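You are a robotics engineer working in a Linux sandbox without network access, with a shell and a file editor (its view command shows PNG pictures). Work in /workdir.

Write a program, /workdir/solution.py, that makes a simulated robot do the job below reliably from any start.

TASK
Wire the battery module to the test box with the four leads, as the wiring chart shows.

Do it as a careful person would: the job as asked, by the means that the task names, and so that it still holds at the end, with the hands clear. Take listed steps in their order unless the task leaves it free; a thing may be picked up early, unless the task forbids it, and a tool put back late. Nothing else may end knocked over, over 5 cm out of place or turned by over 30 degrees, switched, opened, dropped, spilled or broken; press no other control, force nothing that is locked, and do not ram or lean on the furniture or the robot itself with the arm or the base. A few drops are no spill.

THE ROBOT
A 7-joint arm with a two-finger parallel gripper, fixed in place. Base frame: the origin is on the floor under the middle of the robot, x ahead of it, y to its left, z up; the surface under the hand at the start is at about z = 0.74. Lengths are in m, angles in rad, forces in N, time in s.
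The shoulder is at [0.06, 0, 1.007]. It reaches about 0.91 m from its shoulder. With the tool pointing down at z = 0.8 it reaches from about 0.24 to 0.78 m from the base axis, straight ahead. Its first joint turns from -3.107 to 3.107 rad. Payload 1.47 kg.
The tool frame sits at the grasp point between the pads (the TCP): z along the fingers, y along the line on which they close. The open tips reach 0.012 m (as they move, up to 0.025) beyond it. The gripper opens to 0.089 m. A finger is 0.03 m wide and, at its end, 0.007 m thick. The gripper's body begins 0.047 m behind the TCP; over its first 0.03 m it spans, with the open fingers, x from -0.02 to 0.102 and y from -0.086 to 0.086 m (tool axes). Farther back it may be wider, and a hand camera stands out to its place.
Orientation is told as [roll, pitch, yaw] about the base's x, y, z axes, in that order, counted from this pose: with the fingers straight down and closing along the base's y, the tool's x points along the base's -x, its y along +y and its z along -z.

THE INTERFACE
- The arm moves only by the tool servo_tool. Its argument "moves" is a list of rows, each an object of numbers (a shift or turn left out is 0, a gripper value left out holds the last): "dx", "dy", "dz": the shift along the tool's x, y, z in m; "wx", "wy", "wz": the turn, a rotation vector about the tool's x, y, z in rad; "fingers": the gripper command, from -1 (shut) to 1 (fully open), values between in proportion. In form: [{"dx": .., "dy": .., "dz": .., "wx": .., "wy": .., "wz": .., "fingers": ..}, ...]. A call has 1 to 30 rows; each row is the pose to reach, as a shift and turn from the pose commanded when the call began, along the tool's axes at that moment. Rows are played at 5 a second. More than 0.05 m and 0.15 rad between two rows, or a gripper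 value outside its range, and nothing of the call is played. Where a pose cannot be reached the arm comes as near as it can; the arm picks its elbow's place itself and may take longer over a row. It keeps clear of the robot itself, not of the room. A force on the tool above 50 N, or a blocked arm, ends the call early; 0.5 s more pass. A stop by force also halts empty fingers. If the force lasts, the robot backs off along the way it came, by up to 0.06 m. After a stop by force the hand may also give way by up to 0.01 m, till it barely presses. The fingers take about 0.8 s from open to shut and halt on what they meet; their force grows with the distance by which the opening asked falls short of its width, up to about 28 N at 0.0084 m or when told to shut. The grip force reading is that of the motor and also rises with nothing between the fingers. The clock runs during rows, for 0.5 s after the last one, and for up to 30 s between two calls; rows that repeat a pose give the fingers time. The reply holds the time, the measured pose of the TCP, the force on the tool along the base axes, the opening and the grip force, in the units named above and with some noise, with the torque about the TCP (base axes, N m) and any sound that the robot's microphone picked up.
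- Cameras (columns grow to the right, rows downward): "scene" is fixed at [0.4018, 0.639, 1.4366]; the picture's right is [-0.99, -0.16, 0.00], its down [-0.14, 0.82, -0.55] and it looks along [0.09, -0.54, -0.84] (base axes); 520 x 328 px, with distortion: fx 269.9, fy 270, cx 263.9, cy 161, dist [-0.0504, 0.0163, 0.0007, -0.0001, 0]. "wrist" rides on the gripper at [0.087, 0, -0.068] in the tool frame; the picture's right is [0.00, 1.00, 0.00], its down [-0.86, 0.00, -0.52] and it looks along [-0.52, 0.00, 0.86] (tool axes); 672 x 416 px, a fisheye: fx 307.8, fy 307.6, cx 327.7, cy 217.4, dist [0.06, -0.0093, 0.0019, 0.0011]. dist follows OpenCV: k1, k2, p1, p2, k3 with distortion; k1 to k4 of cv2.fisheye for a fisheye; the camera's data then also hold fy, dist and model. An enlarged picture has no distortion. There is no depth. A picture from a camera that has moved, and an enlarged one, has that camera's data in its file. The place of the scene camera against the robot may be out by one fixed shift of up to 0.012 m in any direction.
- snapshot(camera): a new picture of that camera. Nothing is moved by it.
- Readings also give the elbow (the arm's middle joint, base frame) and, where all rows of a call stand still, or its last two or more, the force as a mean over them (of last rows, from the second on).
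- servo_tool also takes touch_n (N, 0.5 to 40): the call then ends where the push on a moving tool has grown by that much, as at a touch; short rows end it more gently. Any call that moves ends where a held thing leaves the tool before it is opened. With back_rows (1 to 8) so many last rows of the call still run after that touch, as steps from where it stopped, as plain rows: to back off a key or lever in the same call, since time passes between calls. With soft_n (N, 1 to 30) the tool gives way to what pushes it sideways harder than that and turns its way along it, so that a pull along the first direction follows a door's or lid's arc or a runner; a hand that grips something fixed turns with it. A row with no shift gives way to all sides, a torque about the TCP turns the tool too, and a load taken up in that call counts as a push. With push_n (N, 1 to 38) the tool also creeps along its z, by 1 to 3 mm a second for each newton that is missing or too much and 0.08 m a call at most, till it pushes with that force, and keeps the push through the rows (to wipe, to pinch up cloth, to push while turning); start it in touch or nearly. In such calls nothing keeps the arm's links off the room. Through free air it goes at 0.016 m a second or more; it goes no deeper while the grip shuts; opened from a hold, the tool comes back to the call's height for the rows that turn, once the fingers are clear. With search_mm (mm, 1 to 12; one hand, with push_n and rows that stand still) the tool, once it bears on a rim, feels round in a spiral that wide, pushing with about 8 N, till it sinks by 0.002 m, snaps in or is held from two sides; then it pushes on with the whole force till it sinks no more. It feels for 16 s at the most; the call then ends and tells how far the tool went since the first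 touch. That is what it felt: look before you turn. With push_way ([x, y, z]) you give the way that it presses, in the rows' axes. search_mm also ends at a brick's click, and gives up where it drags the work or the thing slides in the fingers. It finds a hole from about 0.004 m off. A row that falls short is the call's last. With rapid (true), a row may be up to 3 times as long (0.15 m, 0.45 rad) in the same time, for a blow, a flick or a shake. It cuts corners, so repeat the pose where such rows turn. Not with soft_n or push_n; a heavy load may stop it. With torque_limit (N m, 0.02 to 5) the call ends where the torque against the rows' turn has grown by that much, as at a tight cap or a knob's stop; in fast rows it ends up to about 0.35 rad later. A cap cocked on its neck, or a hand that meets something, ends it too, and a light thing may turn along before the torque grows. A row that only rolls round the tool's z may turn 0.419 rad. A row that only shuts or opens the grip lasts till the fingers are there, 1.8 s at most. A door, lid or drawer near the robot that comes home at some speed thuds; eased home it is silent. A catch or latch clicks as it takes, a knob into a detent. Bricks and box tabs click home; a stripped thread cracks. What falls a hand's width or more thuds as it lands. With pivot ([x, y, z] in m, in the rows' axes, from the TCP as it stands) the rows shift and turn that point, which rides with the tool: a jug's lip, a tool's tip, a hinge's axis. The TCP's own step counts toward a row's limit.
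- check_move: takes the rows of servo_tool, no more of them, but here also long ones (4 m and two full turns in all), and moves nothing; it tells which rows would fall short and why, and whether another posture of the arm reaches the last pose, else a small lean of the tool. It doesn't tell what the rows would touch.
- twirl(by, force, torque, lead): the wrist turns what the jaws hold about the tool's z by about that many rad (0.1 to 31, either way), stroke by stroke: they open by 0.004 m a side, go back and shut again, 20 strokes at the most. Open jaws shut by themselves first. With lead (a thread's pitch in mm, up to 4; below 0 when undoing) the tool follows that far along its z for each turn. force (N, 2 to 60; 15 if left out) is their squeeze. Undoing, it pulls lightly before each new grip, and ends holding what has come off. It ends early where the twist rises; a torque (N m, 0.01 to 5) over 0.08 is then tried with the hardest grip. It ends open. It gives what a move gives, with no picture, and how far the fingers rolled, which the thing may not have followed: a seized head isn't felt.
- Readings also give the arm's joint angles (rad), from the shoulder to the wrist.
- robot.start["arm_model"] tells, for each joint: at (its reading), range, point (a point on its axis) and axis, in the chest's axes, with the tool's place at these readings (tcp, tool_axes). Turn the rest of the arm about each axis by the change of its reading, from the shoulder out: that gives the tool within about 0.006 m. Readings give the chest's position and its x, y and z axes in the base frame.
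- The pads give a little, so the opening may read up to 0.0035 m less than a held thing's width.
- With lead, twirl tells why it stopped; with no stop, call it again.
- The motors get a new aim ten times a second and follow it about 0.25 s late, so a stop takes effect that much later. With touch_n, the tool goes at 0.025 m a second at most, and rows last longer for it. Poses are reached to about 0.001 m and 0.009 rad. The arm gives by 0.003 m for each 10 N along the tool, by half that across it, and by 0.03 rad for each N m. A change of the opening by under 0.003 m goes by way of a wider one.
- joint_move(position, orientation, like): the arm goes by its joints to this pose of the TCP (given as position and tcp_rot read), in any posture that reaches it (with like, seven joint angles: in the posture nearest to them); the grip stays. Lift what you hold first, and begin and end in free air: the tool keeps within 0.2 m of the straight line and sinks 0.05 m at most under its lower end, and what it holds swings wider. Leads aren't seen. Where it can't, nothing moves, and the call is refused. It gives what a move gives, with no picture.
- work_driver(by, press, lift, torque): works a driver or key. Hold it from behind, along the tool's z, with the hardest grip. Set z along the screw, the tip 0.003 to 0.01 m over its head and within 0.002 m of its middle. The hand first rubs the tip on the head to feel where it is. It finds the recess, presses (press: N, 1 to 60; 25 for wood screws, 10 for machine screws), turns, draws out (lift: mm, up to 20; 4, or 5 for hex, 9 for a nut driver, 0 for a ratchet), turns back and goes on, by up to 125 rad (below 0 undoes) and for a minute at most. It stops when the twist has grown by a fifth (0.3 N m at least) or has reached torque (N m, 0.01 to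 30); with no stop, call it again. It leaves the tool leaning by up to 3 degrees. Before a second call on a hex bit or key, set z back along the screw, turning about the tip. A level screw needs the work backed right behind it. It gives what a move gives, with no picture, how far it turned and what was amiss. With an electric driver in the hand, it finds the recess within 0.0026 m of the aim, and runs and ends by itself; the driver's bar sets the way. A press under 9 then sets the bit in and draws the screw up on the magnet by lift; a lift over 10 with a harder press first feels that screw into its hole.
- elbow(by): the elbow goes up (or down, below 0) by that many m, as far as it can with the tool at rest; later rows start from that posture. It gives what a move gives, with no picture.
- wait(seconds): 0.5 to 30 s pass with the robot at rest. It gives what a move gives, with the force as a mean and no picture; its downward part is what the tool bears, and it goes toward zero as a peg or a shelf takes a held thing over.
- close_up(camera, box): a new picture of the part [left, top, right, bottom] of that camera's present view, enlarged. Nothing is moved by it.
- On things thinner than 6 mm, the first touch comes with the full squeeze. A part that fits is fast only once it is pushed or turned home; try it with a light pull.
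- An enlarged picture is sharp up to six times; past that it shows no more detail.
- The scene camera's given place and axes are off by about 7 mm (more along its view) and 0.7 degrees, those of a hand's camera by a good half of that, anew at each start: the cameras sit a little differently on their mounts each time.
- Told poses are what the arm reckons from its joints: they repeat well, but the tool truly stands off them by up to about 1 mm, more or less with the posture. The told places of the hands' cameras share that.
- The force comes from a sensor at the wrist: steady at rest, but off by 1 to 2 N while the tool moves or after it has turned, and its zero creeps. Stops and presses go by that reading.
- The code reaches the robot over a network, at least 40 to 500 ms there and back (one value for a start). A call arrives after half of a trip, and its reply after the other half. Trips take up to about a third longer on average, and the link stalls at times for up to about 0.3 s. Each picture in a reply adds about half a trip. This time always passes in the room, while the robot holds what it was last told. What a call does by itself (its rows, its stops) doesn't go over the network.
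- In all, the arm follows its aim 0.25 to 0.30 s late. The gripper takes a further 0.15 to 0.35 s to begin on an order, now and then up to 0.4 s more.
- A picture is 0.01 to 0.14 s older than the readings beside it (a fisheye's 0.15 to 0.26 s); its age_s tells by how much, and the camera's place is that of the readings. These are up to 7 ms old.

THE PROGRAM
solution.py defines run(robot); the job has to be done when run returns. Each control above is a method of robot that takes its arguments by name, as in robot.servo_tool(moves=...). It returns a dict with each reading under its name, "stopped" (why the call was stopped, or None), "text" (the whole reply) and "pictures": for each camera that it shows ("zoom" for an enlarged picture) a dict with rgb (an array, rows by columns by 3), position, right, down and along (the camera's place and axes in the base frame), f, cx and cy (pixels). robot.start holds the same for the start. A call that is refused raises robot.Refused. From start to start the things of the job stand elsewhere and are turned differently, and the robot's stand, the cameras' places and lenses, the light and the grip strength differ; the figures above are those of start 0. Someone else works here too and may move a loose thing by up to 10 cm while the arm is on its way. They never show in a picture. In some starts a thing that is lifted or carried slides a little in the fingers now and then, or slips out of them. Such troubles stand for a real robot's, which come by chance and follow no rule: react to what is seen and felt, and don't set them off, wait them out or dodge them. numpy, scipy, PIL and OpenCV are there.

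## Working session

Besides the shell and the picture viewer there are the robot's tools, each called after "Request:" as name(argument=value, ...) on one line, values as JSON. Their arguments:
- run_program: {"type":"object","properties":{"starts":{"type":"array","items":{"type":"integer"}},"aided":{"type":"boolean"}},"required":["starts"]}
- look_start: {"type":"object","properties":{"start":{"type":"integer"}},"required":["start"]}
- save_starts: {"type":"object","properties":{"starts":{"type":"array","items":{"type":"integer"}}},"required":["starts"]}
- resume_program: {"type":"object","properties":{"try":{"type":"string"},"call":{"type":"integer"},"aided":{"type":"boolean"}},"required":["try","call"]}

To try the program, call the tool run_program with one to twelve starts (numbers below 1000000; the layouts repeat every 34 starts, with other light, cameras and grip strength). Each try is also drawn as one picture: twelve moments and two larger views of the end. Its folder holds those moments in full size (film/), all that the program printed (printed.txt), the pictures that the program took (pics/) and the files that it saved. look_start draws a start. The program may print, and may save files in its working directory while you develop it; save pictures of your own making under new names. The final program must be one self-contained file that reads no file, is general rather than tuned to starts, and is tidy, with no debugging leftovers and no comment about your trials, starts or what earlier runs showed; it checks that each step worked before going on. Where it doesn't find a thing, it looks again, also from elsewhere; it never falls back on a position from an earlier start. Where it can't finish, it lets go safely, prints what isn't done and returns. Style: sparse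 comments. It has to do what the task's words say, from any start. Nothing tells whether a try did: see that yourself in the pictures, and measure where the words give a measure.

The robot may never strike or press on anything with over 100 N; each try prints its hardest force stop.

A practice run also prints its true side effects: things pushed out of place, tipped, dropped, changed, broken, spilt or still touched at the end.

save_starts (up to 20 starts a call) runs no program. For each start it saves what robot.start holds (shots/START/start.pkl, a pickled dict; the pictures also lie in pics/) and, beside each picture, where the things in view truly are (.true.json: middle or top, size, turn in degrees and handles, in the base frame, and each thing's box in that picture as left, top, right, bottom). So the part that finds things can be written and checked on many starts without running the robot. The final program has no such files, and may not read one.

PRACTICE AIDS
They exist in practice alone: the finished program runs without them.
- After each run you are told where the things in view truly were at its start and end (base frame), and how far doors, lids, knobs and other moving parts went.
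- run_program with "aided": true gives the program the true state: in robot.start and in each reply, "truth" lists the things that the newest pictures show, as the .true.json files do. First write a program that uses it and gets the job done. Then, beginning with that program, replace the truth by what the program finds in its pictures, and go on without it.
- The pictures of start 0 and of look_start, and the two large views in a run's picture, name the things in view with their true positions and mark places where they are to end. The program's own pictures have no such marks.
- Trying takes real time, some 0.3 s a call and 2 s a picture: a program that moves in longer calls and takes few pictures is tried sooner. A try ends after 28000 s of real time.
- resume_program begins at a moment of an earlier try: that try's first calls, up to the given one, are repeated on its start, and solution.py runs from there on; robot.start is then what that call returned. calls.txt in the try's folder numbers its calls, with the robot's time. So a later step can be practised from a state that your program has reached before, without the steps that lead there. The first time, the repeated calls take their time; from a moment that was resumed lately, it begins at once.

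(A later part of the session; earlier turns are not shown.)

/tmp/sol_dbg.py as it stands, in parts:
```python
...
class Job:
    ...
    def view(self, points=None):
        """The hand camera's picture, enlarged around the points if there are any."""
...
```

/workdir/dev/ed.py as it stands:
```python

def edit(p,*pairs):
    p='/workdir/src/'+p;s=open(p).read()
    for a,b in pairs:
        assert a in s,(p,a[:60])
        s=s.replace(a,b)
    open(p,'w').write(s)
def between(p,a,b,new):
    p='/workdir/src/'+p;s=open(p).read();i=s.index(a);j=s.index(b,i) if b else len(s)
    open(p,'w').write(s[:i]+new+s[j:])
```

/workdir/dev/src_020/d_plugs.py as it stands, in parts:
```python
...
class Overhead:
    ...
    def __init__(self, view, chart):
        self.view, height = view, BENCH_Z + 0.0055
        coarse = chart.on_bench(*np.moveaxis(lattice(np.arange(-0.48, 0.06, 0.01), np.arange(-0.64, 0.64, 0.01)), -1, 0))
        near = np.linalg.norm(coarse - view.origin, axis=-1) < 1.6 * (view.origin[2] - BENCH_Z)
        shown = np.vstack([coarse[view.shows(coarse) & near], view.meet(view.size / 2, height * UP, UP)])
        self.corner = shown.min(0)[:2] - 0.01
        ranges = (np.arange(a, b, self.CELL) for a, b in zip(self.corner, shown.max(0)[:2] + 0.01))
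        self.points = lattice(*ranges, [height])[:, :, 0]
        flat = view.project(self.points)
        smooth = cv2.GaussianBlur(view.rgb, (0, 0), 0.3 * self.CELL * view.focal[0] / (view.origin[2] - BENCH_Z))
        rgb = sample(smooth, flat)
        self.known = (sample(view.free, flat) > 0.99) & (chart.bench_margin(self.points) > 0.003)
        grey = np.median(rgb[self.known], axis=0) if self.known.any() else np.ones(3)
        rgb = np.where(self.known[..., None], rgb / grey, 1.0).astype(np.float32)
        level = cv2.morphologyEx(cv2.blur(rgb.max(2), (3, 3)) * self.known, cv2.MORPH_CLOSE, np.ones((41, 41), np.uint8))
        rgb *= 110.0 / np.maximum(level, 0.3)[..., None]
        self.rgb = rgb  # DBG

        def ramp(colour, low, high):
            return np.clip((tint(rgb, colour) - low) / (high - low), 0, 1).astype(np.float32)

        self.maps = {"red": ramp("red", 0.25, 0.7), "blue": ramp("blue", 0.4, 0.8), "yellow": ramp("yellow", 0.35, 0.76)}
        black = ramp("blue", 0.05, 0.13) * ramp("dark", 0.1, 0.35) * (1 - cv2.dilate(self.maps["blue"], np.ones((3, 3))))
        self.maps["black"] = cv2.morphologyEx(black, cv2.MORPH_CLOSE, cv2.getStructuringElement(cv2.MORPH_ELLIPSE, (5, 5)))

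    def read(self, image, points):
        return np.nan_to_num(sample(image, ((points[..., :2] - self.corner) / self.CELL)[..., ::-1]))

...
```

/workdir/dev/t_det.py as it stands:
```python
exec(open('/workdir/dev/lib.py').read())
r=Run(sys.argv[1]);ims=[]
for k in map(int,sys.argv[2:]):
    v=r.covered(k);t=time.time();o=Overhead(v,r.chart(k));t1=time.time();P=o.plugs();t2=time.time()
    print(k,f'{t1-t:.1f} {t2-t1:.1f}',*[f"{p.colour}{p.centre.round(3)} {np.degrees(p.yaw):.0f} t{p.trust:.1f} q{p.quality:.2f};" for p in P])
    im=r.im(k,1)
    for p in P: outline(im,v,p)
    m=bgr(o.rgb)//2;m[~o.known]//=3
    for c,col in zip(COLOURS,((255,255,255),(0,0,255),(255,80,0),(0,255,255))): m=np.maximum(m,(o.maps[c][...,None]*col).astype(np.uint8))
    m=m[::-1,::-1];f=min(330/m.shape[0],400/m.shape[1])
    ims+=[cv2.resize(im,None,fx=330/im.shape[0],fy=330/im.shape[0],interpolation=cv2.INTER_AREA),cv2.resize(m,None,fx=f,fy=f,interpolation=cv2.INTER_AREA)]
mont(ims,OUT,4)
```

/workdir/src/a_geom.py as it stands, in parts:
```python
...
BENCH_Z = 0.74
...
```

View /workdir/dev/img/o.png

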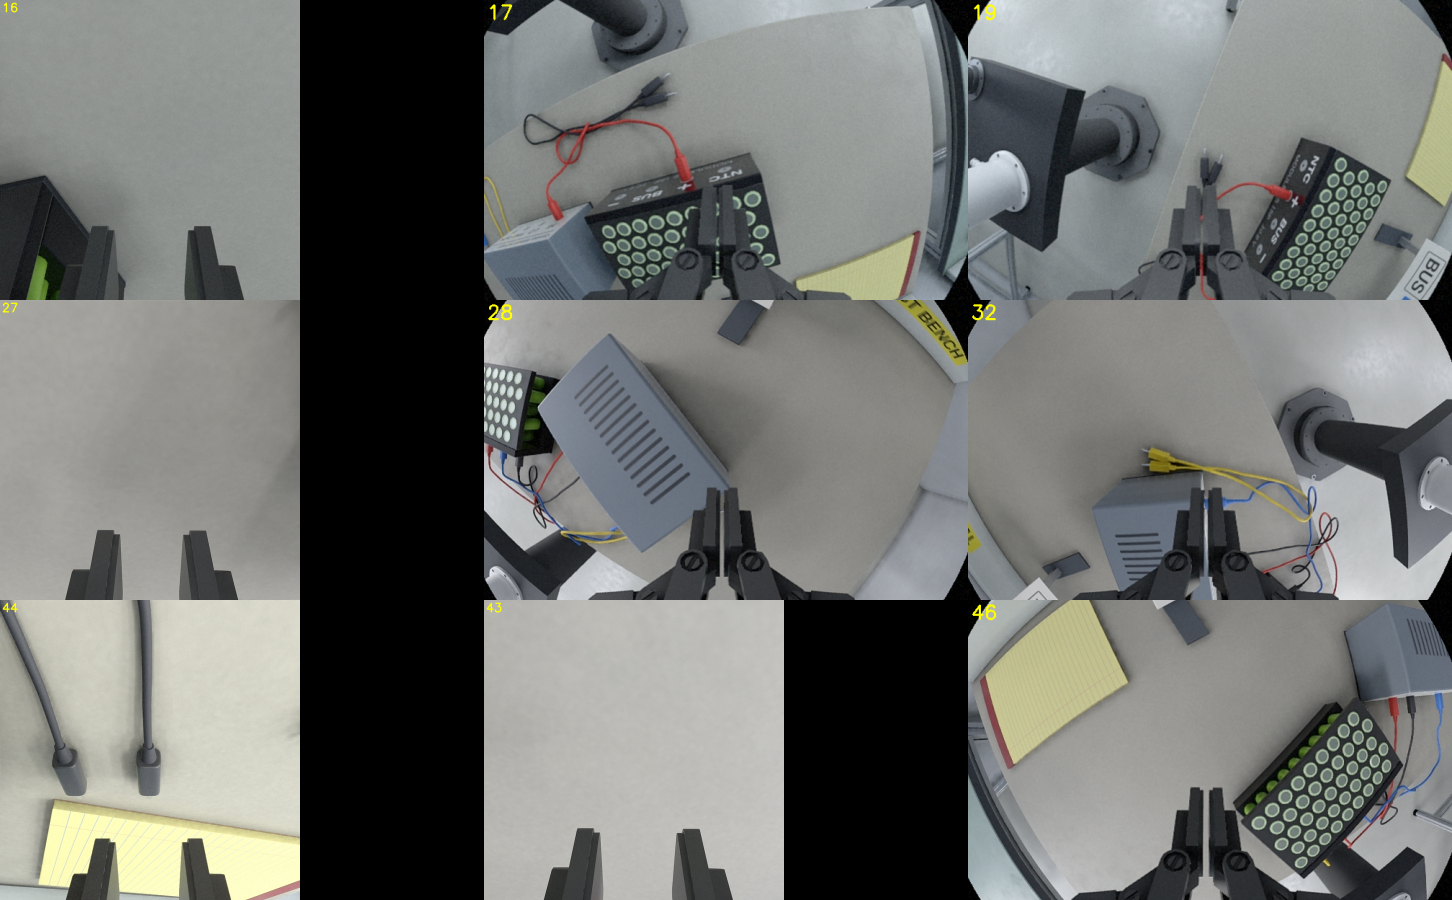

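```bash
cd /workdir; cat > /tmp/e.py <<'E'
exec(open('/workdir/dev/ed.py').read())
edit('d_plugs.py',("< 1.6 * (view.origin[2] - BENCH_Z)","< max(1.6 * (view.origin[2] - BENCH_Z), 0.27)"))
E
python3 /tmp/e.py; python3 dev/t_det.py 020_start108 44 83; grep -c "left the tool\|slipped" runs/0{14,19,20}_*/log.txt | grep -v ":0"; grep -h "^held" runs/0{19,20}_*/log.txt | sed 's/.*change \[//; s/\].*//' | awk '{d=sqrt($1*$1+$3*$3); n++; if(d>0.003||$5>0.15||$5<-0.15) print}END{print n}'; python3 dev/build.py; cp -r src dev/src_021
```

```text
44 0.0 0.5 black[0.801 0.399 0.746] 17 t4.6 q0.98; black[0.813 0.356 0.746] 17 t4.6 q0.98;
83 0.0 0.5 black[0.801 0.399 0.746] 17 t4.6 q0.98; black[0.813 0.356 0.746] 17 t4.6 q0.99;
runs/014_start41/log.txt:2
runs/014_start42/log.txt:1
runs/014_start58/log.txt:1
runs/019_start96/log.txt:2
0.0035 0.0017 -0.0023 0.0132 -0.061 0.0008
-0.0016 -0.0001 0.0002 0.0026 -0.2092 -0.0006
0.0037 0.0005 -0.0021 0.0293 -0.0499 0.0007
0.0035 0.0001 -0.0022 0.0499 -0.0562 0.0029
0.0003 0.001 0.0002 -0.5274 -0.279 -0.0406
196
```

Request:
run_program(starts=[107,119,120,121,124,125,127,129,133,140,142,149])

```text
start 107: the program ran to its end; ended at 853 s after 696 calls; force stops 0; side effects: none; picture: runs/021_start107/film.png
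truly, at the start (base frame, m): red test lead middle [0.481, 0.468, 0.742]; red test plug middle [0.627, 0.42, 0.746], turned -117.0 degrees; red test plug middle [0.607, 0.381, 0.746], turned -117.0 degrees; black test lead middle [0.601, 0.354, 0.742]; black test plug middle [0.755, 0.377, 0.746], turned -112.0 degrees; black test plug middle [0.739, 0.336, 0.746], turned -112.0 degrees; yellow test lead middle [0.417, -0.347, 0.741]; yellow test plug middle [0.567, -0.313, 0.746], turned -85.0 degrees; yellow test plug middle [0.57, -0.357, 0.746], turned -85.0 degrees; blue test lead middle [0.536, -0.39, 0.742]; blue test plug middle [0.69, -0.396, 0.746], turned -127.0 degrees; blue test plug middle [0.664, -0.431, 0.746], turned -127.0 degrees; battery module middle [0.599, 0.126, 0.784], turned -78.0 degrees; test box middle [0.624, -0.126, 0.798], turned -93.0 degrees
truly, at the end (base frame, m): red test lead middle [0.481, 0.468, 0.742]; black test lead middle [0.601, 0.354, 0.742]; yellow test lead middle [0.417, -0.347, 0.741]; yellow test plug middle [0.567, -0.313, 0.746], turned -85.0 degrees; yellow test plug middle [0.57, -0.357, 0.746], turned -85.0 degrees; blue test lead middle [0.536, -0.39, 0.742]; blue test plug middle [0.69, -0.396, 0.746], turned -127.0 degrees; blue test plug middle [0.664, -0.431, 0.746], turned -127.0 degrees; test box middle [0.624, -0.126, 0.798], turned -93.0 degrees; battery module middle [0.599, 0.126, 0.784], turned -78.0 degrees
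Not done: black lead at the module, black lead at the box, red lead at the module, red lead at the box, blue lead at the module, blue lead at the box, yellow lead at the module, yellow lead at the box. Last trouble: the sockets of the box are unclear.

start 119: the program ran to its end; ended at 794 s after 265 calls; force stops 0; side effects: none; picture: runs/021_start119/film.png
truly, at the start (base frame, m): red test lead middle [0.5, 0.436, 0.744]; red test plug middle [0.641, 0.492, 0.746], turned -85.0 degrees; red test plug middle [0.655, 0.442, 0.747], turned -81.0 degrees; black test lead middle [0.566, 0.425, 0.744]; black test plug middle [0.71, 0.375, 0.746], turned -118.0 degrees; black test plug middle [0.69, 0.334, 0.746], turned -117.0 degrees; yellow test lead middle [0.568, -0.275, 0.742]; yellow test plug middle [0.72, -0.259, 0.746], turned -92.0 degrees; yellow test plug middle [0.718, -0.303, 0.746], turned -92.0 degrees; blue test lead middle [0.579, -0.421, 0.742]; blue test plug middle [0.711, -0.343, 0.746], turned -68.0 degrees; blue test plug middle [0.728, -0.384, 0.746], turned -68.0 degrees; test box middle [0.581, -0.076, 0.798], turned -104.0 degrees
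truly, at the end (base frame, m): red test lead middle [0.368, 0.096, 0.751]; red test plug middle [0.453, 0.214, 0.785], turned -77.0 degrees; red test plug middle [0.523, 0.013, 0.785], turned -103.0 degrees; black test lead middle [0.367, 0.037, 0.757]; black test plug middle [0.474, 0.12, 0.785], turned -76.0 degrees; black test plug middle [0.512, -0.034, 0.785], turned 55.0 degrees; yellow test lead middle [0.357, 0.068, 0.763]; yellow test plug middle [0.5, -0.081, 0.785], turned -104.0 degrees; yellow test plug middle [0.442, 0.26, 0.785], turned -77.0 degrees; blue test lead middle [0.367, 0.013, 0.757]; blue test plug middle [0.489, -0.127, 0.785], turned -104.0 degrees; blue test plug middle [0.464, 0.167, 0.785], turned -77.0 degrees; test box middle [0.582, -0.076, 0.798], turned -104.0 degrees; battery module middle [0.534, 0.208, 0.784], turned -77.0 degrees
All four leads are plugged in as the chart shows.

start 120: the program ran to its end; ended at 854 s after 279 calls; force stops 0; side effects: none; picture: runs/021_start120/film.png
truly, at the start (base frame, m): red test lead middle [0.491, 0.378, 0.742]; red test plug middle [0.643, 0.369, 0.746], turned -102.0 degrees; red test plug middle [0.634, 0.326, 0.746], turned -102.0 degrees; black test lead middle [0.57, 0.175, 0.742]; black test plug middle [0.712, 0.231, 0.746], turned -77.0 degrees; black test plug middle [0.722, 0.188, 0.746], turned -77.0 degrees; yellow test lead middle [0.583, -0.447, 0.742]; yellow test plug middle [0.731, -0.407, 0.746], turned -83.0 degrees; yellow test plug middle [0.736, -0.451, 0.746], turned -83.0 degrees; blue test lead middle [0.511, -0.538, 0.742]; blue test plug middle [0.665, -0.545, 0.746], turned -101.0 degrees; blue test plug middle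 [0.657, -0.588, 0.746], turned -101.0 degrees
truly, at the end (base frame, m): red test lead middle [0.468, -0.062, 0.757]; red test plug middle [0.586, 0.05, 0.785], turned -81.0 degrees; red test plug middle [0.592, -0.136, 0.785], turned -95.0 degrees; black test lead middle [0.464, -0.11, 0.761]; black test plug middle [0.601, -0.045, 0.785], turned -81.0 degrees; black test plug middle [0.589, -0.184, 0.785], turned -95.0 degrees; yellow test lead middle [0.462, -0.069, 0.759]; yellow test plug middle [0.585, -0.232, 0.785], turned -95.0 degrees; yellow test plug middle [0.58, 0.097, 0.785], turned 99.0 degrees; blue test lead middle [0.487, -0.134, 0.765]; blue test plug middle [0.594, 0.003, 0.785], turned -82.0 degrees; blue test plug middle [0.582, -0.279, 0.785], turned -95.0 degrees; test box middle [0.665, -0.214, 0.798], turned -94.0 degrees; battery module middle [0.667, 0.038, 0.784], turned -82.0 degrees
All four leads are plugged in as the chart shows.

start 121: the program ran to its end; ended at 656 s after 233 calls; force stops 0; side effects: none; picture: runs/021_start121/film.png
truly, at the start (base frame, m): red test lead middle [0.432, 0.55, 0.742]; red test plug middle [0.583, 0.525, 0.746], turned -108.0 degrees; red test plug middle [0.57, 0.483, 0.746], turned -108.0 degrees; black test lead middle [0.455, 0.38, 0.742]; black test plug middle [0.607, 0.397, 0.746], turned -92.0 degrees; black test plug middle [0.606, 0.353, 0.746], turned -92.0 degrees; yellow test lead middle [0.508, -0.343, 0.742]; yellow test plug middle [0.63, -0.25, 0.746], turned -61.0 degrees; yellow test plug middle [0.651, -0.288, 0.746], turned -61.0 degrees; blue test lead middle [0.621, -0.357, 0.742]; blue test plug middle [0.737, -0.257, 0.746],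 turned -57.0 degrees; blue test plug middle [0.761, -0.294, 0.746], turned -57.0 degrees; test box middle [0.566, -0.066, 0.798], turned -83.0 degrees
truly, at the end (base frame, m): red test lead middle [0.346, 0.063, 0.747]; red test plug middle [0.479, -0.004, 0.785], turned -83.0 degrees; red test plug middle [0.455, 0.191, 0.785], turned -66.0 degrees; black test lead middle [0.36, 0.025, 0.752]; black test plug middle [0.493, 0.103, 0.785], turned -66.0 degrees; black test plug middle [0.485, -0.052, 0.785], turned 96.0 degrees; yellow test lead middle [0.352, 0.04, 0.763]; yellow test plug middle [0.491, -0.099, 0.785], turned -83.0 degrees; yellow test plug middle [0.435, 0.235, 0.785], turned -67.0 degrees; blue test lead middle [0.376, -0.018, 0.762]; blue test plug middle [0.497, -0.147, 0.785], turned -84.0 degrees; blue test plug middle [0.474, 0.147, 0.785], turned -66.0 degrees; battery module middle [0.536, 0.201, 0.784], turned -66.0 degrees; test box middle [0.566, -0.066, 0.798], turned -83.0 degrees
All four leads are plugged in as the chart shows.

start 124: the program ran to its end; ended at 874 s after 327 calls; force stops 1, the hardest at 50 N; side effects: none; picture: runs/021_start124/film.png
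truly, at the start (base frame, m): red test lead middle [0.456, 0.316, 0.742]; red test plug middle [0.609, 0.316, 0.746], turned -98.0 degrees; red test plug middle [0.603, 0.272, 0.746], turned -98.0 degrees; black test lead middle [0.555, 0.14, 0.742]; black test plug middle [0.69, 0.212, 0.746], turned -70.0 degrees; black test plug middle [0.705, 0.17, 0.746], turned -70.0 degrees; yellow test lead middle [0.573, -0.485, 0.742]; yellow test plug middle [0.722, -0.45, 0.746], turned -85.0 degrees; yellow test plug middle [0.725, -0.494, 0.746], turned -84.0 degrees; blue test lead middle [0.446, -0.479, 0.744]; blue test plug middle [0.535, -0.601, 0.746], turned -129.0 degrees
truly, at the end (base frame, m): red test lead middle [0.497, -0.101, 0.766]; red test plug middle [0.623, 0.001, 0.785], turned -75.0 degrees; red test plug middle [0.619, -0.203, 0.785], turned 49.0 degrees; black test lead middle [0.521, -0.111, 0.765]; black test plug middle [0.604, -0.249, 0.785], turned -109.0 degrees; black test plug middle [0.647, -0.092, 0.785], turned -76.0 degrees; yellow test lead middle [0.488, -0.106, 0.772]; yellow test plug middle [0.611, 0.047, 0.785], turned 104.0 degrees; yellow test plug middle [0.589, -0.294, 0.785], turned 71.0 degrees; blue test lead middle [0.495, -0.177, 0.764]; blue test plug middle [0.573, -0.34, 0.785], turned -109.0 degrees; blue test plug middle [0.635, -0.046, 0.785], turned -76.0 degrees; battery module middle [0.705, -0.003, 0.784], turned -76.0 degrees; test box middle [0.67, -0.296, 0.798], turned -108.0 degrees
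All four leads are plugged in as the chart shows.

start 125: the program ran to its end; ended at 1074 s after 320 calls; force stops 0; side effects: none; picture: runs/021_start125/film.png
truly, at the start (base frame, m): red test lead middle [0.555, 0.33, 0.742]; red test plug middle [0.708, 0.342, 0.746], turned -94.0 degrees; red test plug middle [0.705, 0.298, 0.746], turned -94.0 degrees; black test lead middle [0.492, 0.224, 0.742]; black test plug middle [0.645, 0.239, 0.746], turned -93.0 degrees; black test plug middle [0.643, 0.195, 0.746], turned -93.0 degrees; yellow test lead middle [0.62, -0.424, 0.742]; yellow test plug middle [0.766, -0.377, 0.746], turned -80.0 degrees; yellow test plug middle [0.774, -0.42, 0.746], turned -78.0 degrees; blue test lead middle [0.554, -0.503, 0.743]; blue test plug middle [0.669, -0.398, 0.75], turned -60.0 degrees; blue test plug middle [0.699, -0.451, 0.746], turned -60.0 degrees
truly, at the end (base frame, m): red test lead middle [0.42, -0.074, 0.766]; red test plug middle [0.517, 0.04, 0.785], turned -73.0 degrees; red test plug middle [0.571, -0.154, 0.785], turned 74.0 degrees; black test lead middle [0.522, -0.074, 0.779]; black test plug middle [0.544, -0.052, 0.785], turned -73.0 degrees; black test plug middle [0.558, -0.201, 0.785], turned 74.0 degrees; yellow test lead middle [0.412, -0.088, 0.766]; yellow test plug middle [0.503, 0.086, 0.785], turned 107.0 degrees; yellow test plug middle [0.545, -0.247, 0.785], turned 74.0 degrees; blue test lead middle [0.415, -0.154, 0.772]; blue test plug middle [0.53, -0.006, 0.785], turned -73.0 degrees; blue test plug middle [0.532, -0.293, 0.785], turned -106.0 degrees; battery module middle [0.598, 0.039, 0.784], turned -73.0 degrees; test box middle [0.627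, -0.245, 0.798], turned -106.0 degrees
All four leads are plugged in as the chart shows.

start 127: the program ran to its end; ended at 1241 s after 444 calls; force stops 0; side effects: none; picture: runs/021_start127/film.png
truly, at the start (base frame, m): red test lead middle [0.479, 0.316, 0.742]; red test plug middle [0.589, 0.422, 0.746], turned -54.0 degrees; red test plug middle [0.614, 0.387, 0.746], turned -54.0 degrees; black test lead middle [0.577, 0.414, 0.744]; black test plug middle [0.727, 0.391, 0.746], turned -109.0 degrees; black test plug middle [0.712, 0.349, 0.746], turned -109.0 degrees; yellow test lead middle [0.478, -0.39, 0.743]; yellow test plug middle [0.602, -0.297, 0.746], turned -61.0 degrees; yellow test plug middle [0.619, -0.337, 0.747], turned -60.0 degrees; blue test lead middle [0.612, -0.408, 0.742]; blue test plug middle [0.765, -0.421, 0.746], turned -103.0 degrees; blue test plug middle [0.755, -0.463, 0.746], turned -103.0 degrees; test box middle [0.655, -0.133, 0.798], turned -92.0 degrees
truly, at the end (base frame, m): red test lead middle [0.487, 0.046, 0.758]; red test plug middle [0.58, -0.057, 0.785], turned -93.0 degrees; red test plug middle [0.629, 0.137, 0.785], turned -77.0 degrees; black test lead middle [0.493, -0.001, 0.758]; black test plug middle [0.578, -0.105, 0.785], turned -93.0 degrees; black test plug middle [0.65, 0.043, 0.785], turned -77.0 degrees; yellow test lead middle [0.495, -0.002, 0.766]; yellow test plug middle [0.618, 0.184, 0.785], turned 97.0 degrees; yellow test plug middle [0.576, -0.153, 0.785], turned -94.0 degrees; blue test lead middle [0.544, -0.048, 0.781]; blue test plug middle [0.574, -0.201, 0.785], turned -93.0 degrees; blue test plug middle [0.639, 0.09, 0.785],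 turned 103.0 degrees; battery module middle [0.71, 0.131, 0.784], turned -77.0 degrees; test box middle [0.655, -0.133, 0.798], turned -92.0 degrees
All four leads are plugged in as the chart shows.

start 129: the program ran to its end; ended at 802 s after 273 calls; force stops 0; side effects: none; picture: runs/021_start129/film.png
truly, at the start (base frame, m): red test lead middle [0.483, 0.426, 0.742]; red test plug middle [0.635, 0.409, 0.746], turned -105.0 degrees; red test plug middle [0.624, 0.366, 0.746], turned -105.0 degrees; black test lead middle [0.37, 0.347, 0.742]; yellow test lead middle [0.406, -0.306, 0.742]; yellow test plug middle [0.553, -0.35, 0.746], turned -115.0 degrees; yellow test plug middle [0.534, -0.39, 0.746], turned -115.0 degrees; blue test lead middle [0.555, -0.446, 0.742]; blue test plug middle [0.71, -0.424, 0.746], turned -102.0 degrees; blue test plug middle [0.7, -0.467, 0.746], turned -102.0 degrees; test box middle [0.543, -0.153, 0.798], turned -93.0 degrees
truly, at the end (base frame, m): red test lead middle [0.327, 0.006, 0.756]; red test plug middle [0.433, 0.12, 0.785], turned -91.0 degrees; red test plug middle [0.468, -0.078, 0.785], turned 87.0 degrees; black test lead middle [0.323, -0.061, 0.759]; black test plug middle [0.432, 0.024, 0.785], turned -91.0 degrees; black test plug middle [0.466, -0.125, 0.785], turned -93.0 degrees; yellow test lead middle [0.397, 0.011, 0.786]; yellow test plug middle [0.435, 0.168, 0.785], turned -91.0 degrees; yellow test plug middle [0.464, -0.173, 0.785], turned -94.0 degrees; blue test lead middle [0.434, -0.113, 0.795]; blue test plug middle [0.462, -0.222, 0.785], turned -93.0 degrees; blue test plug middle [0.433, 0.072, 0.785], turned -91.0 degrees; test box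 middle [0.543, -0.153, 0.798], turned -93.0 degrees; battery module middle [0.511, 0.095, 0.784], turned -91.0 degrees
All four leads are plugged in as the chart shows.

start 133: the program ran to its end; ended at 699 s after 260 calls; force stops 0; side effects: none; picture: runs/021_start133/film.png
truly, at the start (base frame, m): red test lead middle [0.494, 0.428, 0.742]; red test plug middle [0.645, 0.453, 0.746], turned -89.0 degrees; red test plug middle [0.646, 0.409, 0.746], turned -89.0 degrees; black test lead middle [0.584, 0.324, 0.742]; black test plug middle [0.732, 0.362, 0.746], turned -84.0 degrees; yellow test lead middle [0.453, -0.402, 0.755]; yellow test plug middle [0.568, -0.303, 0.747], turned -53.0 degrees; yellow test plug middle [0.592, -0.343, 0.747], turned -57.0 degrees; blue test lead middle [0.47, -0.393, 0.742]; blue test plug middle [0.618, -0.436, 0.746], turned -111.0 degrees; blue test plug middle [0.6, -0.476, 0.746], turned -113.0 degrees; battery module middle [0.591, 0.152, 0.784], turned -51.0 degrees; test box middle [0.611, -0.13, 0.798], turned -91.0 degrees
truly, at the end (base frame, m): red test lead middle [0.457, 0.044, 0.762]; red test plug middle [0.515, 0.122, 0.785], turned -51.0 degrees; red test plug middle [0.535, -0.056, 0.785], turned -92.0 degrees; black test lead middle [0.428, -0.019, 0.755]; black test plug middle [0.576, 0.047, 0.785], turned -51.0 degrees; black test plug middle [0.534, -0.103, 0.785], turned 88.0 degrees; yellow test lead middle [0.407, -0.024, 0.773]; yellow test plug middle [0.485, 0.159, 0.785], turned -51.0 degrees; yellow test plug middle [0.533, -0.152, 0.785], turned -92.0 degrees; blue test lead middle [0.429, -0.082, 0.764]; blue test plug middle [0.532, -0.2, 0.785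], turned -91.0 degrees; blue test plug middle [0.546, 0.085, 0.785], turned -51.0 degrees; battery module middle [0.591, 0.152, 0.784], turned -51.0 degrees; test box middle [0.612, -0.129, 0.798], turned -91.0 degrees
All four leads are plugged in as the chart shows.

start 140: the program ran to its end; ended at 831 s after 309 calls; force stops 0; side effects: none; picture: runs/021_start140/film.png
truly, at the start (base frame, m): red test lead middle [0.488, 0.363, 0.743]; red test plug middle [0.591, 0.475, 0.746], turned -52.0 degrees; red test plug middle [0.62, 0.442, 0.746], turned -51.0 degrees; black test lead middle [0.417, 0.395, 0.742]; black test plug middle [0.564, 0.367, 0.747], turned -109.0 degrees; black test plug middle [0.559, 0.329, 0.747], turned -108.0 degrees; yellow test lead middle [0.545, -0.286, 0.742]; yellow test plug middle [0.699, -0.291, 0.746], turned -100.0 degrees; yellow test plug middle [0.691, -0.335, 0.746], turned -100.0 degrees; blue test lead middle [0.416, -0.396, 0.741]; blue test plug middle [0.569, -0.41, 0.746], turned -103.0 degrees; blue test plug middle [0.559, -0.453, 0.746], turned -103.0 degrees; battery module middle [0.608, 0.161, 0.784], turned -91.0 degrees
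truly, at the end (base frame, m): red test lead middle [0.482, 0.116, 0.762]; red test plug middle [0.531, 0.187, 0.785], turned -91.0 degrees; red test plug middle [0.536, -0.035, 0.785], turned -89.0 degrees; black test lead middle [0.495, 0.077, 0.771]; black test plug middle [0.529, 0.091, 0.785], turned -91.0 degrees; black test plug middle [0.538, -0.083, 0.785], turned -88.0 degrees; yellow test lead middle [0.46, 0.048, 0.764]; yellow test plug middle [0.539, -0.131, 0.785], turned -89.0 degrees; yellow test plug middle [0.532, 0.235, 0.785], turned -90.0 degrees; blue test lead middle [0.486, -0.052, 0.767]; blue test plug middle [0.54, -0.179, 0.785], turned -89.0 degrees; blue test plug middle [0.53, 0.139, 0.785], turned -91.0 degrees; battery module middle [0.608, 0.161, 0.784], turned -91.0 degrees; test box middle [0.617, -0.105, 0.798], turned -88.0 degrees
All four leads are plugged in as the chart shows.

start 142: the program ran to its end; ended at 998 s after 361 calls; force stops 0; side effects: none; picture: runs/021_start142/film.png
truly, at the start (base frame, m): red test lead middle [0.606, 0.566, 0.742]; red test plug middle [0.75, 0.515, 0.746], turned -118.0 degrees; red test plug middle [0.73, 0.476, 0.746], turned -118.0 degrees; black test lead middle [0.662, 0.335, 0.742]; yellow test lead middle [0.571, -0.314, 0.742]; yellow test plug middle [0.716, -0.261, 0.746], turned -78.0 degrees; yellow test plug middle [0.723, -0.304, 0.746], turned -82.0 degrees; blue test lead middle [0.482, -0.349, 0.742]; blue test plug middle [0.627, -0.357, 0.747], turned -105.0 degrees; blue test plug middle [0.635, -0.394, 0.746], turned -98.0 degrees
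truly, at the end (base frame, m): red test lead middle [0.645, 0.18, 0.76]; red test plug middle [0.699, 0.016, 0.785], turned 71.0 degrees; red test plug middle [0.697, 0.238, 0.785], turned -102.0 degrees; black test lead middle [0.564, 0.058, 0.755]; black test plug middle [0.684, -0.03, 0.785], turned -108.0 degrees; black test plug middle [0.676, 0.145, 0.785], turned -102.0 degrees; yellow test lead middle [0.609, 0.123, 0.776]; yellow test plug middle [0.708, 0.285, 0.785], turned -102.0 degrees; yellow test plug middle [0.669, -0.075, 0.785], turned -109.0 degrees; blue test lead middle [0.569, 0.053, 0.763]; blue test plug middle [0.654, -0.121, 0.785], turned -108.0 degrees; blue test plug middle [0.687, 0.191, 0.785], turned -102.0 degrees; test box middle [0.75, -0.077, 0.798], turned -108.0 degrees; battery module middle [0.768, 0.198, 0.784], turned -103.0 degrees
All four leads are plugged in as the chart shows.

start 149: the program ran to its end; ended at 694 s after 258 calls; force stops 0; side effects: none; picture: runs/021_start149/film.png
truly, at the start (base frame, m): red test lead middle [0.529, 0.454, 0.742]; red test plug middle [0.682, 0.446, 0.746], turned -101.0 degrees; red test plug middle [0.673, 0.403, 0.746], turned -101.0 degrees; black test lead middle [0.554, 0.313, 0.742]; black test plug middle [0.706, 0.331, 0.746], turned -92.0 degrees; black test plug middle [0.705, 0.287, 0.746], turned -92.0 degrees; yellow test lead middle [0.701, -0.3, 0.742]; yellow test plug middle [0.857, -0.299, 0.746], turned -113.0 degrees; yellow test plug middle [0.84, -0.339, 0.746], turned -113.0 degrees; blue test lead middle [0.523, -0.435, 0.742]; blue test plug middle [0.674, -0.41, 0.746], turned -89.0 degrees; blue test plug middle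 [0.675, -0.454, 0.746], turned -89.0 degrees; test box middle [0.71, -0.125, 0.798], turned -99.0 degrees
truly, at the end (base frame, m): red test lead middle [0.54, 0.07, 0.756]; red test plug middle [0.643, -0.042, 0.785], turned -99.0 degrees; red test plug middle [0.687, 0.144, 0.785], turned -75.0 degrees; black test lead middle [0.556, -0.031, 0.762]; black test plug middle [0.712, 0.051, 0.785], turned -75.0 degrees; black test plug middle [0.636, -0.089, 0.785], turned -99.0 degrees; yellow test lead middle [0.565, 0.029, 0.774]; yellow test plug middle [0.675, 0.191, 0.785], turned -75.0 degrees; yellow test plug middle [0.629, -0.137, 0.785], turned -99.0 degrees; blue test lead middle [0.568, -0.028, 0.772]; blue test plug middle [0.699, 0.098, 0.785], turned -74.0 degrees; blue test plug middle [0.622, -0.184, 0.785], turned -99.0 degrees; test box middle [0.71, -0.125, 0.798], turned -99.0 degrees; battery module middle [0.769, 0.141, 0.784], turned -75.0 degrees
All four leads are plugged in as the chart shows.
```

```bash
cd /workdir && ls && ls dev src runs | head -150 && wc -l src/*.py solution.py
```

```text
dev
pics
runs
shots
solution.py
src
start0
dev:
base.py
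build.py
cal.py
cal9.pkl
collect.py
ed.py
fing.py
geo.py
head.py
img
kin.py
lib.py
log.sh
m7.pkl
mont.py
pics.py
show.py
src_014
src_019
src_020
src_021
t_chart.py
t_chroma.py
t_det.py
t_disc.py
t_fetch.py
t_held.py
t_held2.py
t_held3.py
t_hit.py
t_ik.py
t_jm.py
t_lay.py
t_plan.py
t_plugs.py
t_reg.py
t_room.py
t_stat.py
t_sweep.py
t_trace.py
t_v.py
t_way.py
t_why.py
truth.py
x_cam.py
x_lift.py
x_nudge.py
x_unplug.py

runs:
002_start1
004_start7
005_start7
006_start7
007_start7
008_start1
008_start21
009_start1
009_start21
009_start22
009_start24
010_start7
011_start5
012_start5
013_start16
013_start33
013_start7
014_start35
014_start36
014_start41
014_start42
014_start48
014_start50
014_start54
014_start55
014_start58
014_start62
014_start63
014_start67
015_start7
016_start7
017_start19
018_start19
018_start22
018_start7
019_start100
019_start69
019_start70
019_start76
019_start82
019_start84
019_start88
019_start89
019_start94
019_start96
019_start97
019_start98
020_start102
020_start104
020_start105
020_start106
020_start108
020_start111
020_start112
020_start113
020_start114
020_start115
020_start117
020_start118
021_start107
021_start119
021_start120
021_start121
021_start124
021_start125
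021_start127
021_start129
021_start133
021_start140
021_start142
021_start149

src:
a_geom.py
b_units.py
c_chart.py
d_plugs.py
e_hand.py
f_arm.py
g_plan.py
h_job.py
z_dbg.py
   157 src/a_geom.py
   161 src/b_units.py
   118 src/c_chart.py
   264 src/d_plugs.py
    31 src/e_hand.py
   118 src/f_arm.py
   289 src/g_plan.py
   638 src/h_job.py
    44 src/z_dbg.py
  1820 solution.py
  3640 total
```

```bash
cd /workdir && cat src/a_geom.py src/b_units.py
```

```text
"""Wire the battery module to the test box with the four leads, as the chart shows."""
import collections
import contextlib
import copy
import functools
import itertools

import cv2
import numpy as np
from scipy import ndimage
from scipy.optimize import least_squares
from scipy.sparse.csgraph import shortest_path
from scipy.spatial.transform import Rotation

UP = np.array([0.0, 0.0, 1.0])
BENCH_Z = 0.74

# Both units have the same footprint and socket row; offsets run left to right as the robot sees them.
UNIT_WIDTH, UNIT_DEPTH = 0.22, 0.13
UNIT_HEIGHT = {"module": 0.088, "box": 0.115}
SOCKET_OFFSETS = np.array([0.072, 0.024, -0.024, -0.072])
SOCKET_HEIGHT, DISC_RADIUS = 0.045, 0.0087


def heading(yaw):
    return np.array([np.cos(yaw), np.sin(yaw), 0.0])


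def wrap(angle):
    return (angle + np.pi) % (2 * np.pi) - np.pi


def turn(vector):
    return Rotation.from_rotvec(vector).as_matrix()


def angle_between(axes, other):
    """The turn, about the first axes, that leads to the other."""
    return Rotation.from_matrix(axes.T @ other).as_rotvec()


def tool_axes(yaw, lean=0.0, roll=0.0):
    """Fingers down, camera looking along yaw; a positive lean swings the fingertips that way."""
    return Rotation.from_euler("ZXY", [yaw, roll, -lean]).as_matrix() @ np.diag([-1.0, 1.0, -1.0])


def lattice(*ranges):
    return np.stack(np.meshgrid(*ranges, indexing="ij"), -1)


def even_steps(corners, step, least=0):
    """Evenly spaced points along straight lines through the corners, without the first, and the whole length."""
    run = np.r_[0.0, np.cumsum(np.linalg.norm(np.diff(corners, axis=0), axis=1) + 1e-9)]
    stops = np.linspace(0.0, run[-1], int(max(run[-1] / step, least)) + 2)[1:]
    return np.transpose([np.interp(stops, run, column) for column in corners.T]), run[-1]


class Block:
    """A box in space."""

    def __init__(self, centre, axes, half):
        self.centre, self.axes, self.half = np.array(centre, float), np.array(axes, float), np.array(half, float)

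    def gap(self, points):
        """Distance of points from the surface, below zero inside."""
        beyond = np.abs((points - self.centre) @ self.axes) - self.half
        return np.linalg.norm(np.maximum(beyond, 0), axis=-1) + np.minimum(beyond.max(-1), 0)

    def entry(self, origin, rays):
        """How far along each ray the box begins; infinite where it is missed."""
        ways = rays @ self.axes + 1e-12
        middle, half = (self.centre - origin) @ self.axes / ways, self.half / np.abs(ways)
        near, far = (middle - half).max(-1), (middle + half).min(-1)
        return np.where((0 < near) & (near < far), near, np.inf)

    def skin(self, spacing):
        cells = lattice(*(np.linspace(-1, 1, int(2 * h / spacing) + 2) for h in self.half)).reshape(-1, 3)
        return self.centre + (cells[np.abs(cells).max(1) == 1] * self.half) @ self.axes.T

    def carried(self, position, axes):
        return Block(position + axes @ self.centre, axes @ self.axes, self.half)

    def grown(self, by):
        return Block(self.centre, self.axes, self.half + by)


def clearance(points, blocks):
    return min((block.gap(points).min() for block in blocks), default=1.0)


def sample(image, uv):
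    """Bilinear lookup at pixel places of any shape; NaN outside the picture."""
    flat = np.asarray(uv, np.float32).reshape(-1, 2)
    count = len(flat)
    flat = np.vstack([flat, np.zeros((1024 - count % 1024, 2), np.float32)]).reshape(-1, 1024, 2)
    out = cv2.remap(image, flat, None, cv2.INTER_LINEAR, borderMode=cv2.BORDER_CONSTANT, borderValue=(np.nan,) * 4)
    return out.reshape(-1, *image.shape[2:])[:count].reshape(*np.shape(uv)[:-1], *image.shape[2:])


class View:
    """A picture of the hand's camera, corrected by the mount error (shift and turn in camera axes)."""

    def __init__(self, picture, mount=np.zeros(6)):
        self.rgb = picture["rgb"].astype(np.float32)
        self.log = np.log(self.rgb.mean(2) + 6.0)
        self.size = np.array(self.rgb.shape[1::-1])
        self.focal = np.array([picture["f"], picture.get("fy", picture["f"])])
        self.centre = np.array([picture["cx"], picture["cy"]])
        self.fisheye = list(picture["dist"]) if picture.get("model") == "fisheye" else None
        self.told_origin = np.array(picture["position"], float)
        self.told_axes = Rotation.from_matrix(np.array([picture[k] for k in ("right", "down", "along")]).T).as_matrix()
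        radius = np.linalg.norm((self.pixels() - self.centre) / self.focal, axis=-1)
        self.free = (radius < (1.15 if self.fisheye else np.inf)).astype(np.float32)
        self.remount(mount)

    def remount(self, mount):
        self.origin = self.told_origin + self.told_axes @ mount[:3]
        self.axes = self.told_axes @ turn(mount[3:])

    def pixels(self):
        return lattice(np.arange(self.size[1]), np.arange(self.size[0]))[..., ::-1]

    def bend(self, angle):
        return np.polyval([*self.fisheye[::-1], 1.0], angle ** 2)

    def project(self, points):
        local = (np.asarray(points) - self.origin) @ self.axes
        if self.fisheye is None:
            return self.centre + self.focal * local[..., :2] / np.maximum(local[..., 2:], 1e-3)
        radius = np.hypot(local[..., 0], local[..., 1]) + 1e-9
        angle = np.minimum(np.arctan2(radius, local[..., 2]), 1.6)
        return self.centre + self.focal * local[..., :2] * (angle * self.bend(angle) / radius)[..., None]

    def rays(self, uv):
        flat = (np.asarray(uv, float) - self.centre) / self.focal
        radius = np.linalg.norm(flat, axis=-1, keepdims=True) + 1e-9
        angle = np.arctan(radius)
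        if self.fisheye is not None:
            for _ in range(10):
                angle = radius / self.bend(angle)
        return np.concatenate([flat / radius * np.sin(angle), np.cos(angle)], -1) @ self.axes.T

    def meet(self, uv, point, normal):
        """Where the rays through these pixels meet a plane."""
        rays = self.rays(uv)
        return self.origin + rays * (((point - self.origin) @ normal) / (rays @ normal))[..., None]

    def cover(self, blocks):
        """Leave out the parts of the picture that these blocks take up."""
        for block in blocks:
            points = block.skin(0.02)
            points = points[(points - self.origin) @ self.axes[:, 2] > 0.005]
            if len(points) > 2:
                cv2.fillConvexPoly(self.free, cv2.convexHull(self.project(points).round().astype(np.int32)), 0.0)

    def shows(self, points):
        return sample(self.free, self.project(points)) > 0.99


class Unit:
    """The module or the test box, placed by the middle of its socket row and the way into its panel."""

    def __init__(self, kind, middle, yaw):
        self.kind, self.middle, self.yaw = kind, np.array(middle, float), float(yaw)
        self.face = None

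    @property
    def inward(self):
        return heading(self.yaw)

    @property
    def left(self):
        return heading(self.yaw + np.pi / 2)

    def at(self, left, up=0.0, inward=0.0):
        left, up, inward = (np.asarray(v, float)[..., None] for v in (left, up, inward))
        return self.middle + left * self.left + up * UP + inward * self.inward

    def sockets(self):
        return self.at(SOCKET_OFFSETS)

    def block(self):
        height = UNIT_HEIGHT[self.kind]
        return Block(self.at(0.0, height / 2 - SOCKET_HEIGHT, UNIT_DEPTH / 2), turn(self.yaw * UP),
                     np.array([UNIT_DEPTH, UNIT_WIDTH, height]) / 2 + 0.001)


def find_units(view, chart):
    """Rows of four ringed holes: light rings on a dark panel are the module, dark on light the box."""
    spot = cv2.GaussianBlur(view.log, (0, 0), 2.2) - cv2.GaussianBlur(view.log, (0, 0), 0.9)
    rows, cols = np.nonzero((spot == ndimage.maximum_filter(spot, 3)) & (spot > 0.01))
    near = np.stack(np.meshgrid([-1, 0, 1], [-1, 0, 1]), -1).reshape(-1, 2) + np.c_[cols, rows][:, None]
    weight = np.nan_to_num(np.maximum(sample(spot, near) - 0.5 * spot[rows, cols][:, None], 0)) + 1e-9
    uv = (near * weight[..., None]).sum(1) / weight.sum(1)[:, None]
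    holes = view.meet(uv, (BENCH_Z + SOCKET_HEIGHT) * UP, UP)
    keep = (chart.bench_margin(holes) > 0.03) & (holes[:, 0] < chart.origin[0] - 0.1)
    holes = holes[keep][np.argsort(-spot[rows, cols][keep])[:700]]
    span = holes[:, None] - holes[None]
    length = np.linalg.norm(span, axis=-1)
    first, last = np.nonzero((np.abs(length - np.ptp(SOCKET_OFFSETS)) < 0.009) & (span[..., 1] > 0.4 * length))
    if not len(first):
        return {}
    left = span[first, last] / length[first, last][:, None]
    centres = holes[first][:, None] - span[first, last][:, None] * np.linspace(0, 1, 4)[:, None]
    angle = np.arange(8) * np.pi / 4
    ring = (left[:, None] * np.cos(angle)[:, None] + UP * np.sin(angle)[:, None])[:, None]
    hole = sample(view.log, view.project(centres))
    disc, outside = (sample(view.log, view.project(centres[:, :, None] + r * ring)) for r in (0.0058, 0.0122))
    disc, outside = np.sort(disc), np.sort(outside)
    depth = disc[..., 1] - hole
    contrast = {"module": (disc[..., 1] - outside[..., -2]) / 3, "box": outside[..., 1] - disc[..., -2]}
    found = {}
    for kind, step in contrast.items():
        marks = np.nan_to_num(np.minimum(step, depth), nan=-1.0)
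        score = (marks.min(1) + marks.mean(1)) / 2
        best = np.argmax(score)
        note("unit", kind, score[best], marks[best].min(), centres[best].mean(0))  # DBG
        if marks[best].min() > 0.02 and score[best] > {"module": 0.24, "box": 0.06}[kind]:
            found[kind] = Unit(kind, centres[best].mean(0), np.arctan2(-left[best, 0], left[best, 1]))
    return found


def find_disc(view, unit, index, reach=0.004):
    """The pixel of a socket's middle, from the rim of its ring, or None."""
    sign = 1.0 if unit.kind == "box" else -1.0
    angle = np.linspace(0, 2 * np.pi, 72, endpoint=False)
    way = np.c_[np.cos(angle), np.sin(angle)]
    radii = DISC_RADIUS + np.arange(-0.0024, 0.00241, 0.0001)
    grey = cv2.GaussianBlur(view.rgb.mean(2), (0, 0), 0.8)

    def look(image, places):
        return sample(image, view.project(unit.at(places[..., 0], places[..., 1])))

    steps = np.arange(-reach, reach + 1e-6, 0.0007)
    tries = np.stack(np.meshgrid(steps, steps), -1).reshape(-1, 1, 2) + [SOCKET_OFFSETS[index], 0.0]
    inner, outer = (look(view.log, tries + way[::3] * (DISC_RADIUS + d)) for d in (-0.0014, 0.0014))
    centre = tries[np.argmax(np.nan_to_num(np.clip(sign * (outer - inner), -0.2, 0.2)).mean(1)), 0]
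    for _ in range(2):
        slope = np.nan_to_num(sign * np.diff(look(grey, centre + way[:, None] * radii[:, None]), axis=1))
        peak = ndimage.uniform_filter1d(slope, 3, axis=1).max(1, keepdims=True)
        weight = np.maximum(slope - 0.5 * peak, 0) + 1e-9
        rim = (weight * (radii[1:] + radii[:-1]) / 2).sum(1) / weight.sum(1)
        basis = np.c_[way, np.ones(len(way))]
        good = peak[:, 0] > 0.4 * np.percentile(peak, 75)
        for limit in (0.0008, 0.0004, 0.0003):
            if good.sum() < 40:
                return None
            fit = np.linalg.lstsq(basis[good], rim[good], rcond=None)[0]
            good = np.abs(basis @ fit - rim) < limit
        centre = centre + fit[:2]
    if good.sum() < 45 or abs(fit[2] - DISC_RADIUS) > 0.0014:
        return None
    return view.project(unit.at(*centre))


def adjust(units, sightings, mount, free_mount):
    """Fit the units' places, and the camera's mount if asked, to (view, kind, socket, pixel) sightings."""
    start = np.concatenate([mount] + [[*unit.middle, unit.yaw] for unit in units])
    loose = np.array([0.003, 0.003, 0.007] + [0.006] * 3) * (1.0 if free_mount else 1e-4)

    def misfit(values):
        for k, unit in enumerate(units):
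            unit.middle, unit.yaw = values[6 + 4 * k:9 + 4 * k].copy(), values[9 + 4 * k]
        places = {unit.kind: unit.sockets() for unit in units}
        for view in {s[0] for s in sightings}:
            view.remount(values[:6])
        errors = [np.cross(view.rays(pixel), places[kind][k] - view.origin) / 0.0008 for view, kind, k, pixel in sightings]
        heights = [np.arcsinh((unit.middle[2] - BENCH_Z - SOCKET_HEIGHT) / 0.001) for unit in units]
        return np.concatenate(errors + [heights, (values[:6] - (0 if free_mount else mount)) / loose])

    values = least_squares(misfit, start, x_scale=0.001, max_nfev=40).x
    return values[:6], 0.0008 * np.sqrt(np.mean(misfit(values)[:3 * len(sightings)] ** 2))


def find_hole(view, unit, index):
    """A socket's hole on the panel's plane, seen from close by, or None."""
    grid = lattice(np.arange(-0.012, 0.012, 0.0002), np.arange(-0.012, 0.012, 0.0002))
    points = unit.at(SOCKET_OFFSETS[index] + grid[..., 0], grid[..., 1])
    shade = cv2.GaussianBlur(np.nan_to_num(sample(view.log, view.project(points))), (0, 0), 1.5)
    radius = np.linalg.norm(lattice(np.arange(-20, 21), np.arange(-20, 21)), axis=-1) * 0.0002
    ring, core = (radius > 0.003) & (radius < 0.004), radius < 0.0013
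    contrast = (cv2.erode(shade, ring.astype(np.uint8)) - cv2.filter2D(shade, -1, core / core.sum()))[20:-20, 20:-20]
    row, col = np.unravel_index(np.argmax(contrast), contrast.shape)
    if contrast[row, col] < 0.25:
        return None
    around = shade[row:row + 41, col:col + 41]
    dark = (around < (np.median(around[ring]) + around[core].mean()) / 2) & (radius < 0.0035)
    return points[row:row + 41, col:col + 41][dark].mean(0)


LABEL_BAND = lattice(np.arange(-0.096, 0.097, 0.003), np.arange(0.011, 0.037, 0.004)).reshape(-1, 2)


def label_band(view, unit, poses):
    """The lettering over the sockets, blurred, as it shows for each shift (inward, left) and turn of the unit."""
    blur = 0.0017 * view.focal[0] / np.linalg.norm(unit.middle - view.origin)
    image = np.where(view.free > 0, cv2.GaussianBlur(view.rgb.mean(2), (0, 0), blur), np.float32(np.nan))
    left, turned = LABEL_BAND[:, 0], poses[:, 2:]
    return sample(image, view.project(unit.at(poses[:, 1:2] + left * np.cos(turned), LABEL_BAND[:, 1],
                                              poses[:, :1] - left * np.sin(turned))))


def match_panel(view, unit, searches):
    """The shift and turn at which the unit's lettering fits best, and how well."""
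    best = np.zeros(3)
    for far, step, angle, angle_step in searches:
        steps = np.arange(-far, far + 1e-6, step)
        poses = best + lattice(steps, steps, np.arange(-angle, angle + 1e-6, angle_step)).reshape(-1, 3)
        scores = []
        for part in np.array_split(poses, len(poses) // 4000 + 1):
            seen = label_band(view, unit, part)
            valid = ~np.isnan(seen + unit.face)
            count = valid.sum(1, keepdims=True) + 1e-9
            a, b = (np.where(valid, v - np.where(valid, v, 0).sum(1, keepdims=True) / count, 0) for v in (seen, unit.face))
            scores.append((a * b).sum(1) / np.sqrt((a * a).sum(1) * (b * b).sum(1) + 1.0) * (valid.mean(1) > 0.35))
        scores = np.concatenate(scores)
        best = poses[np.argmax(scores)]
    return best, scores.max()
```

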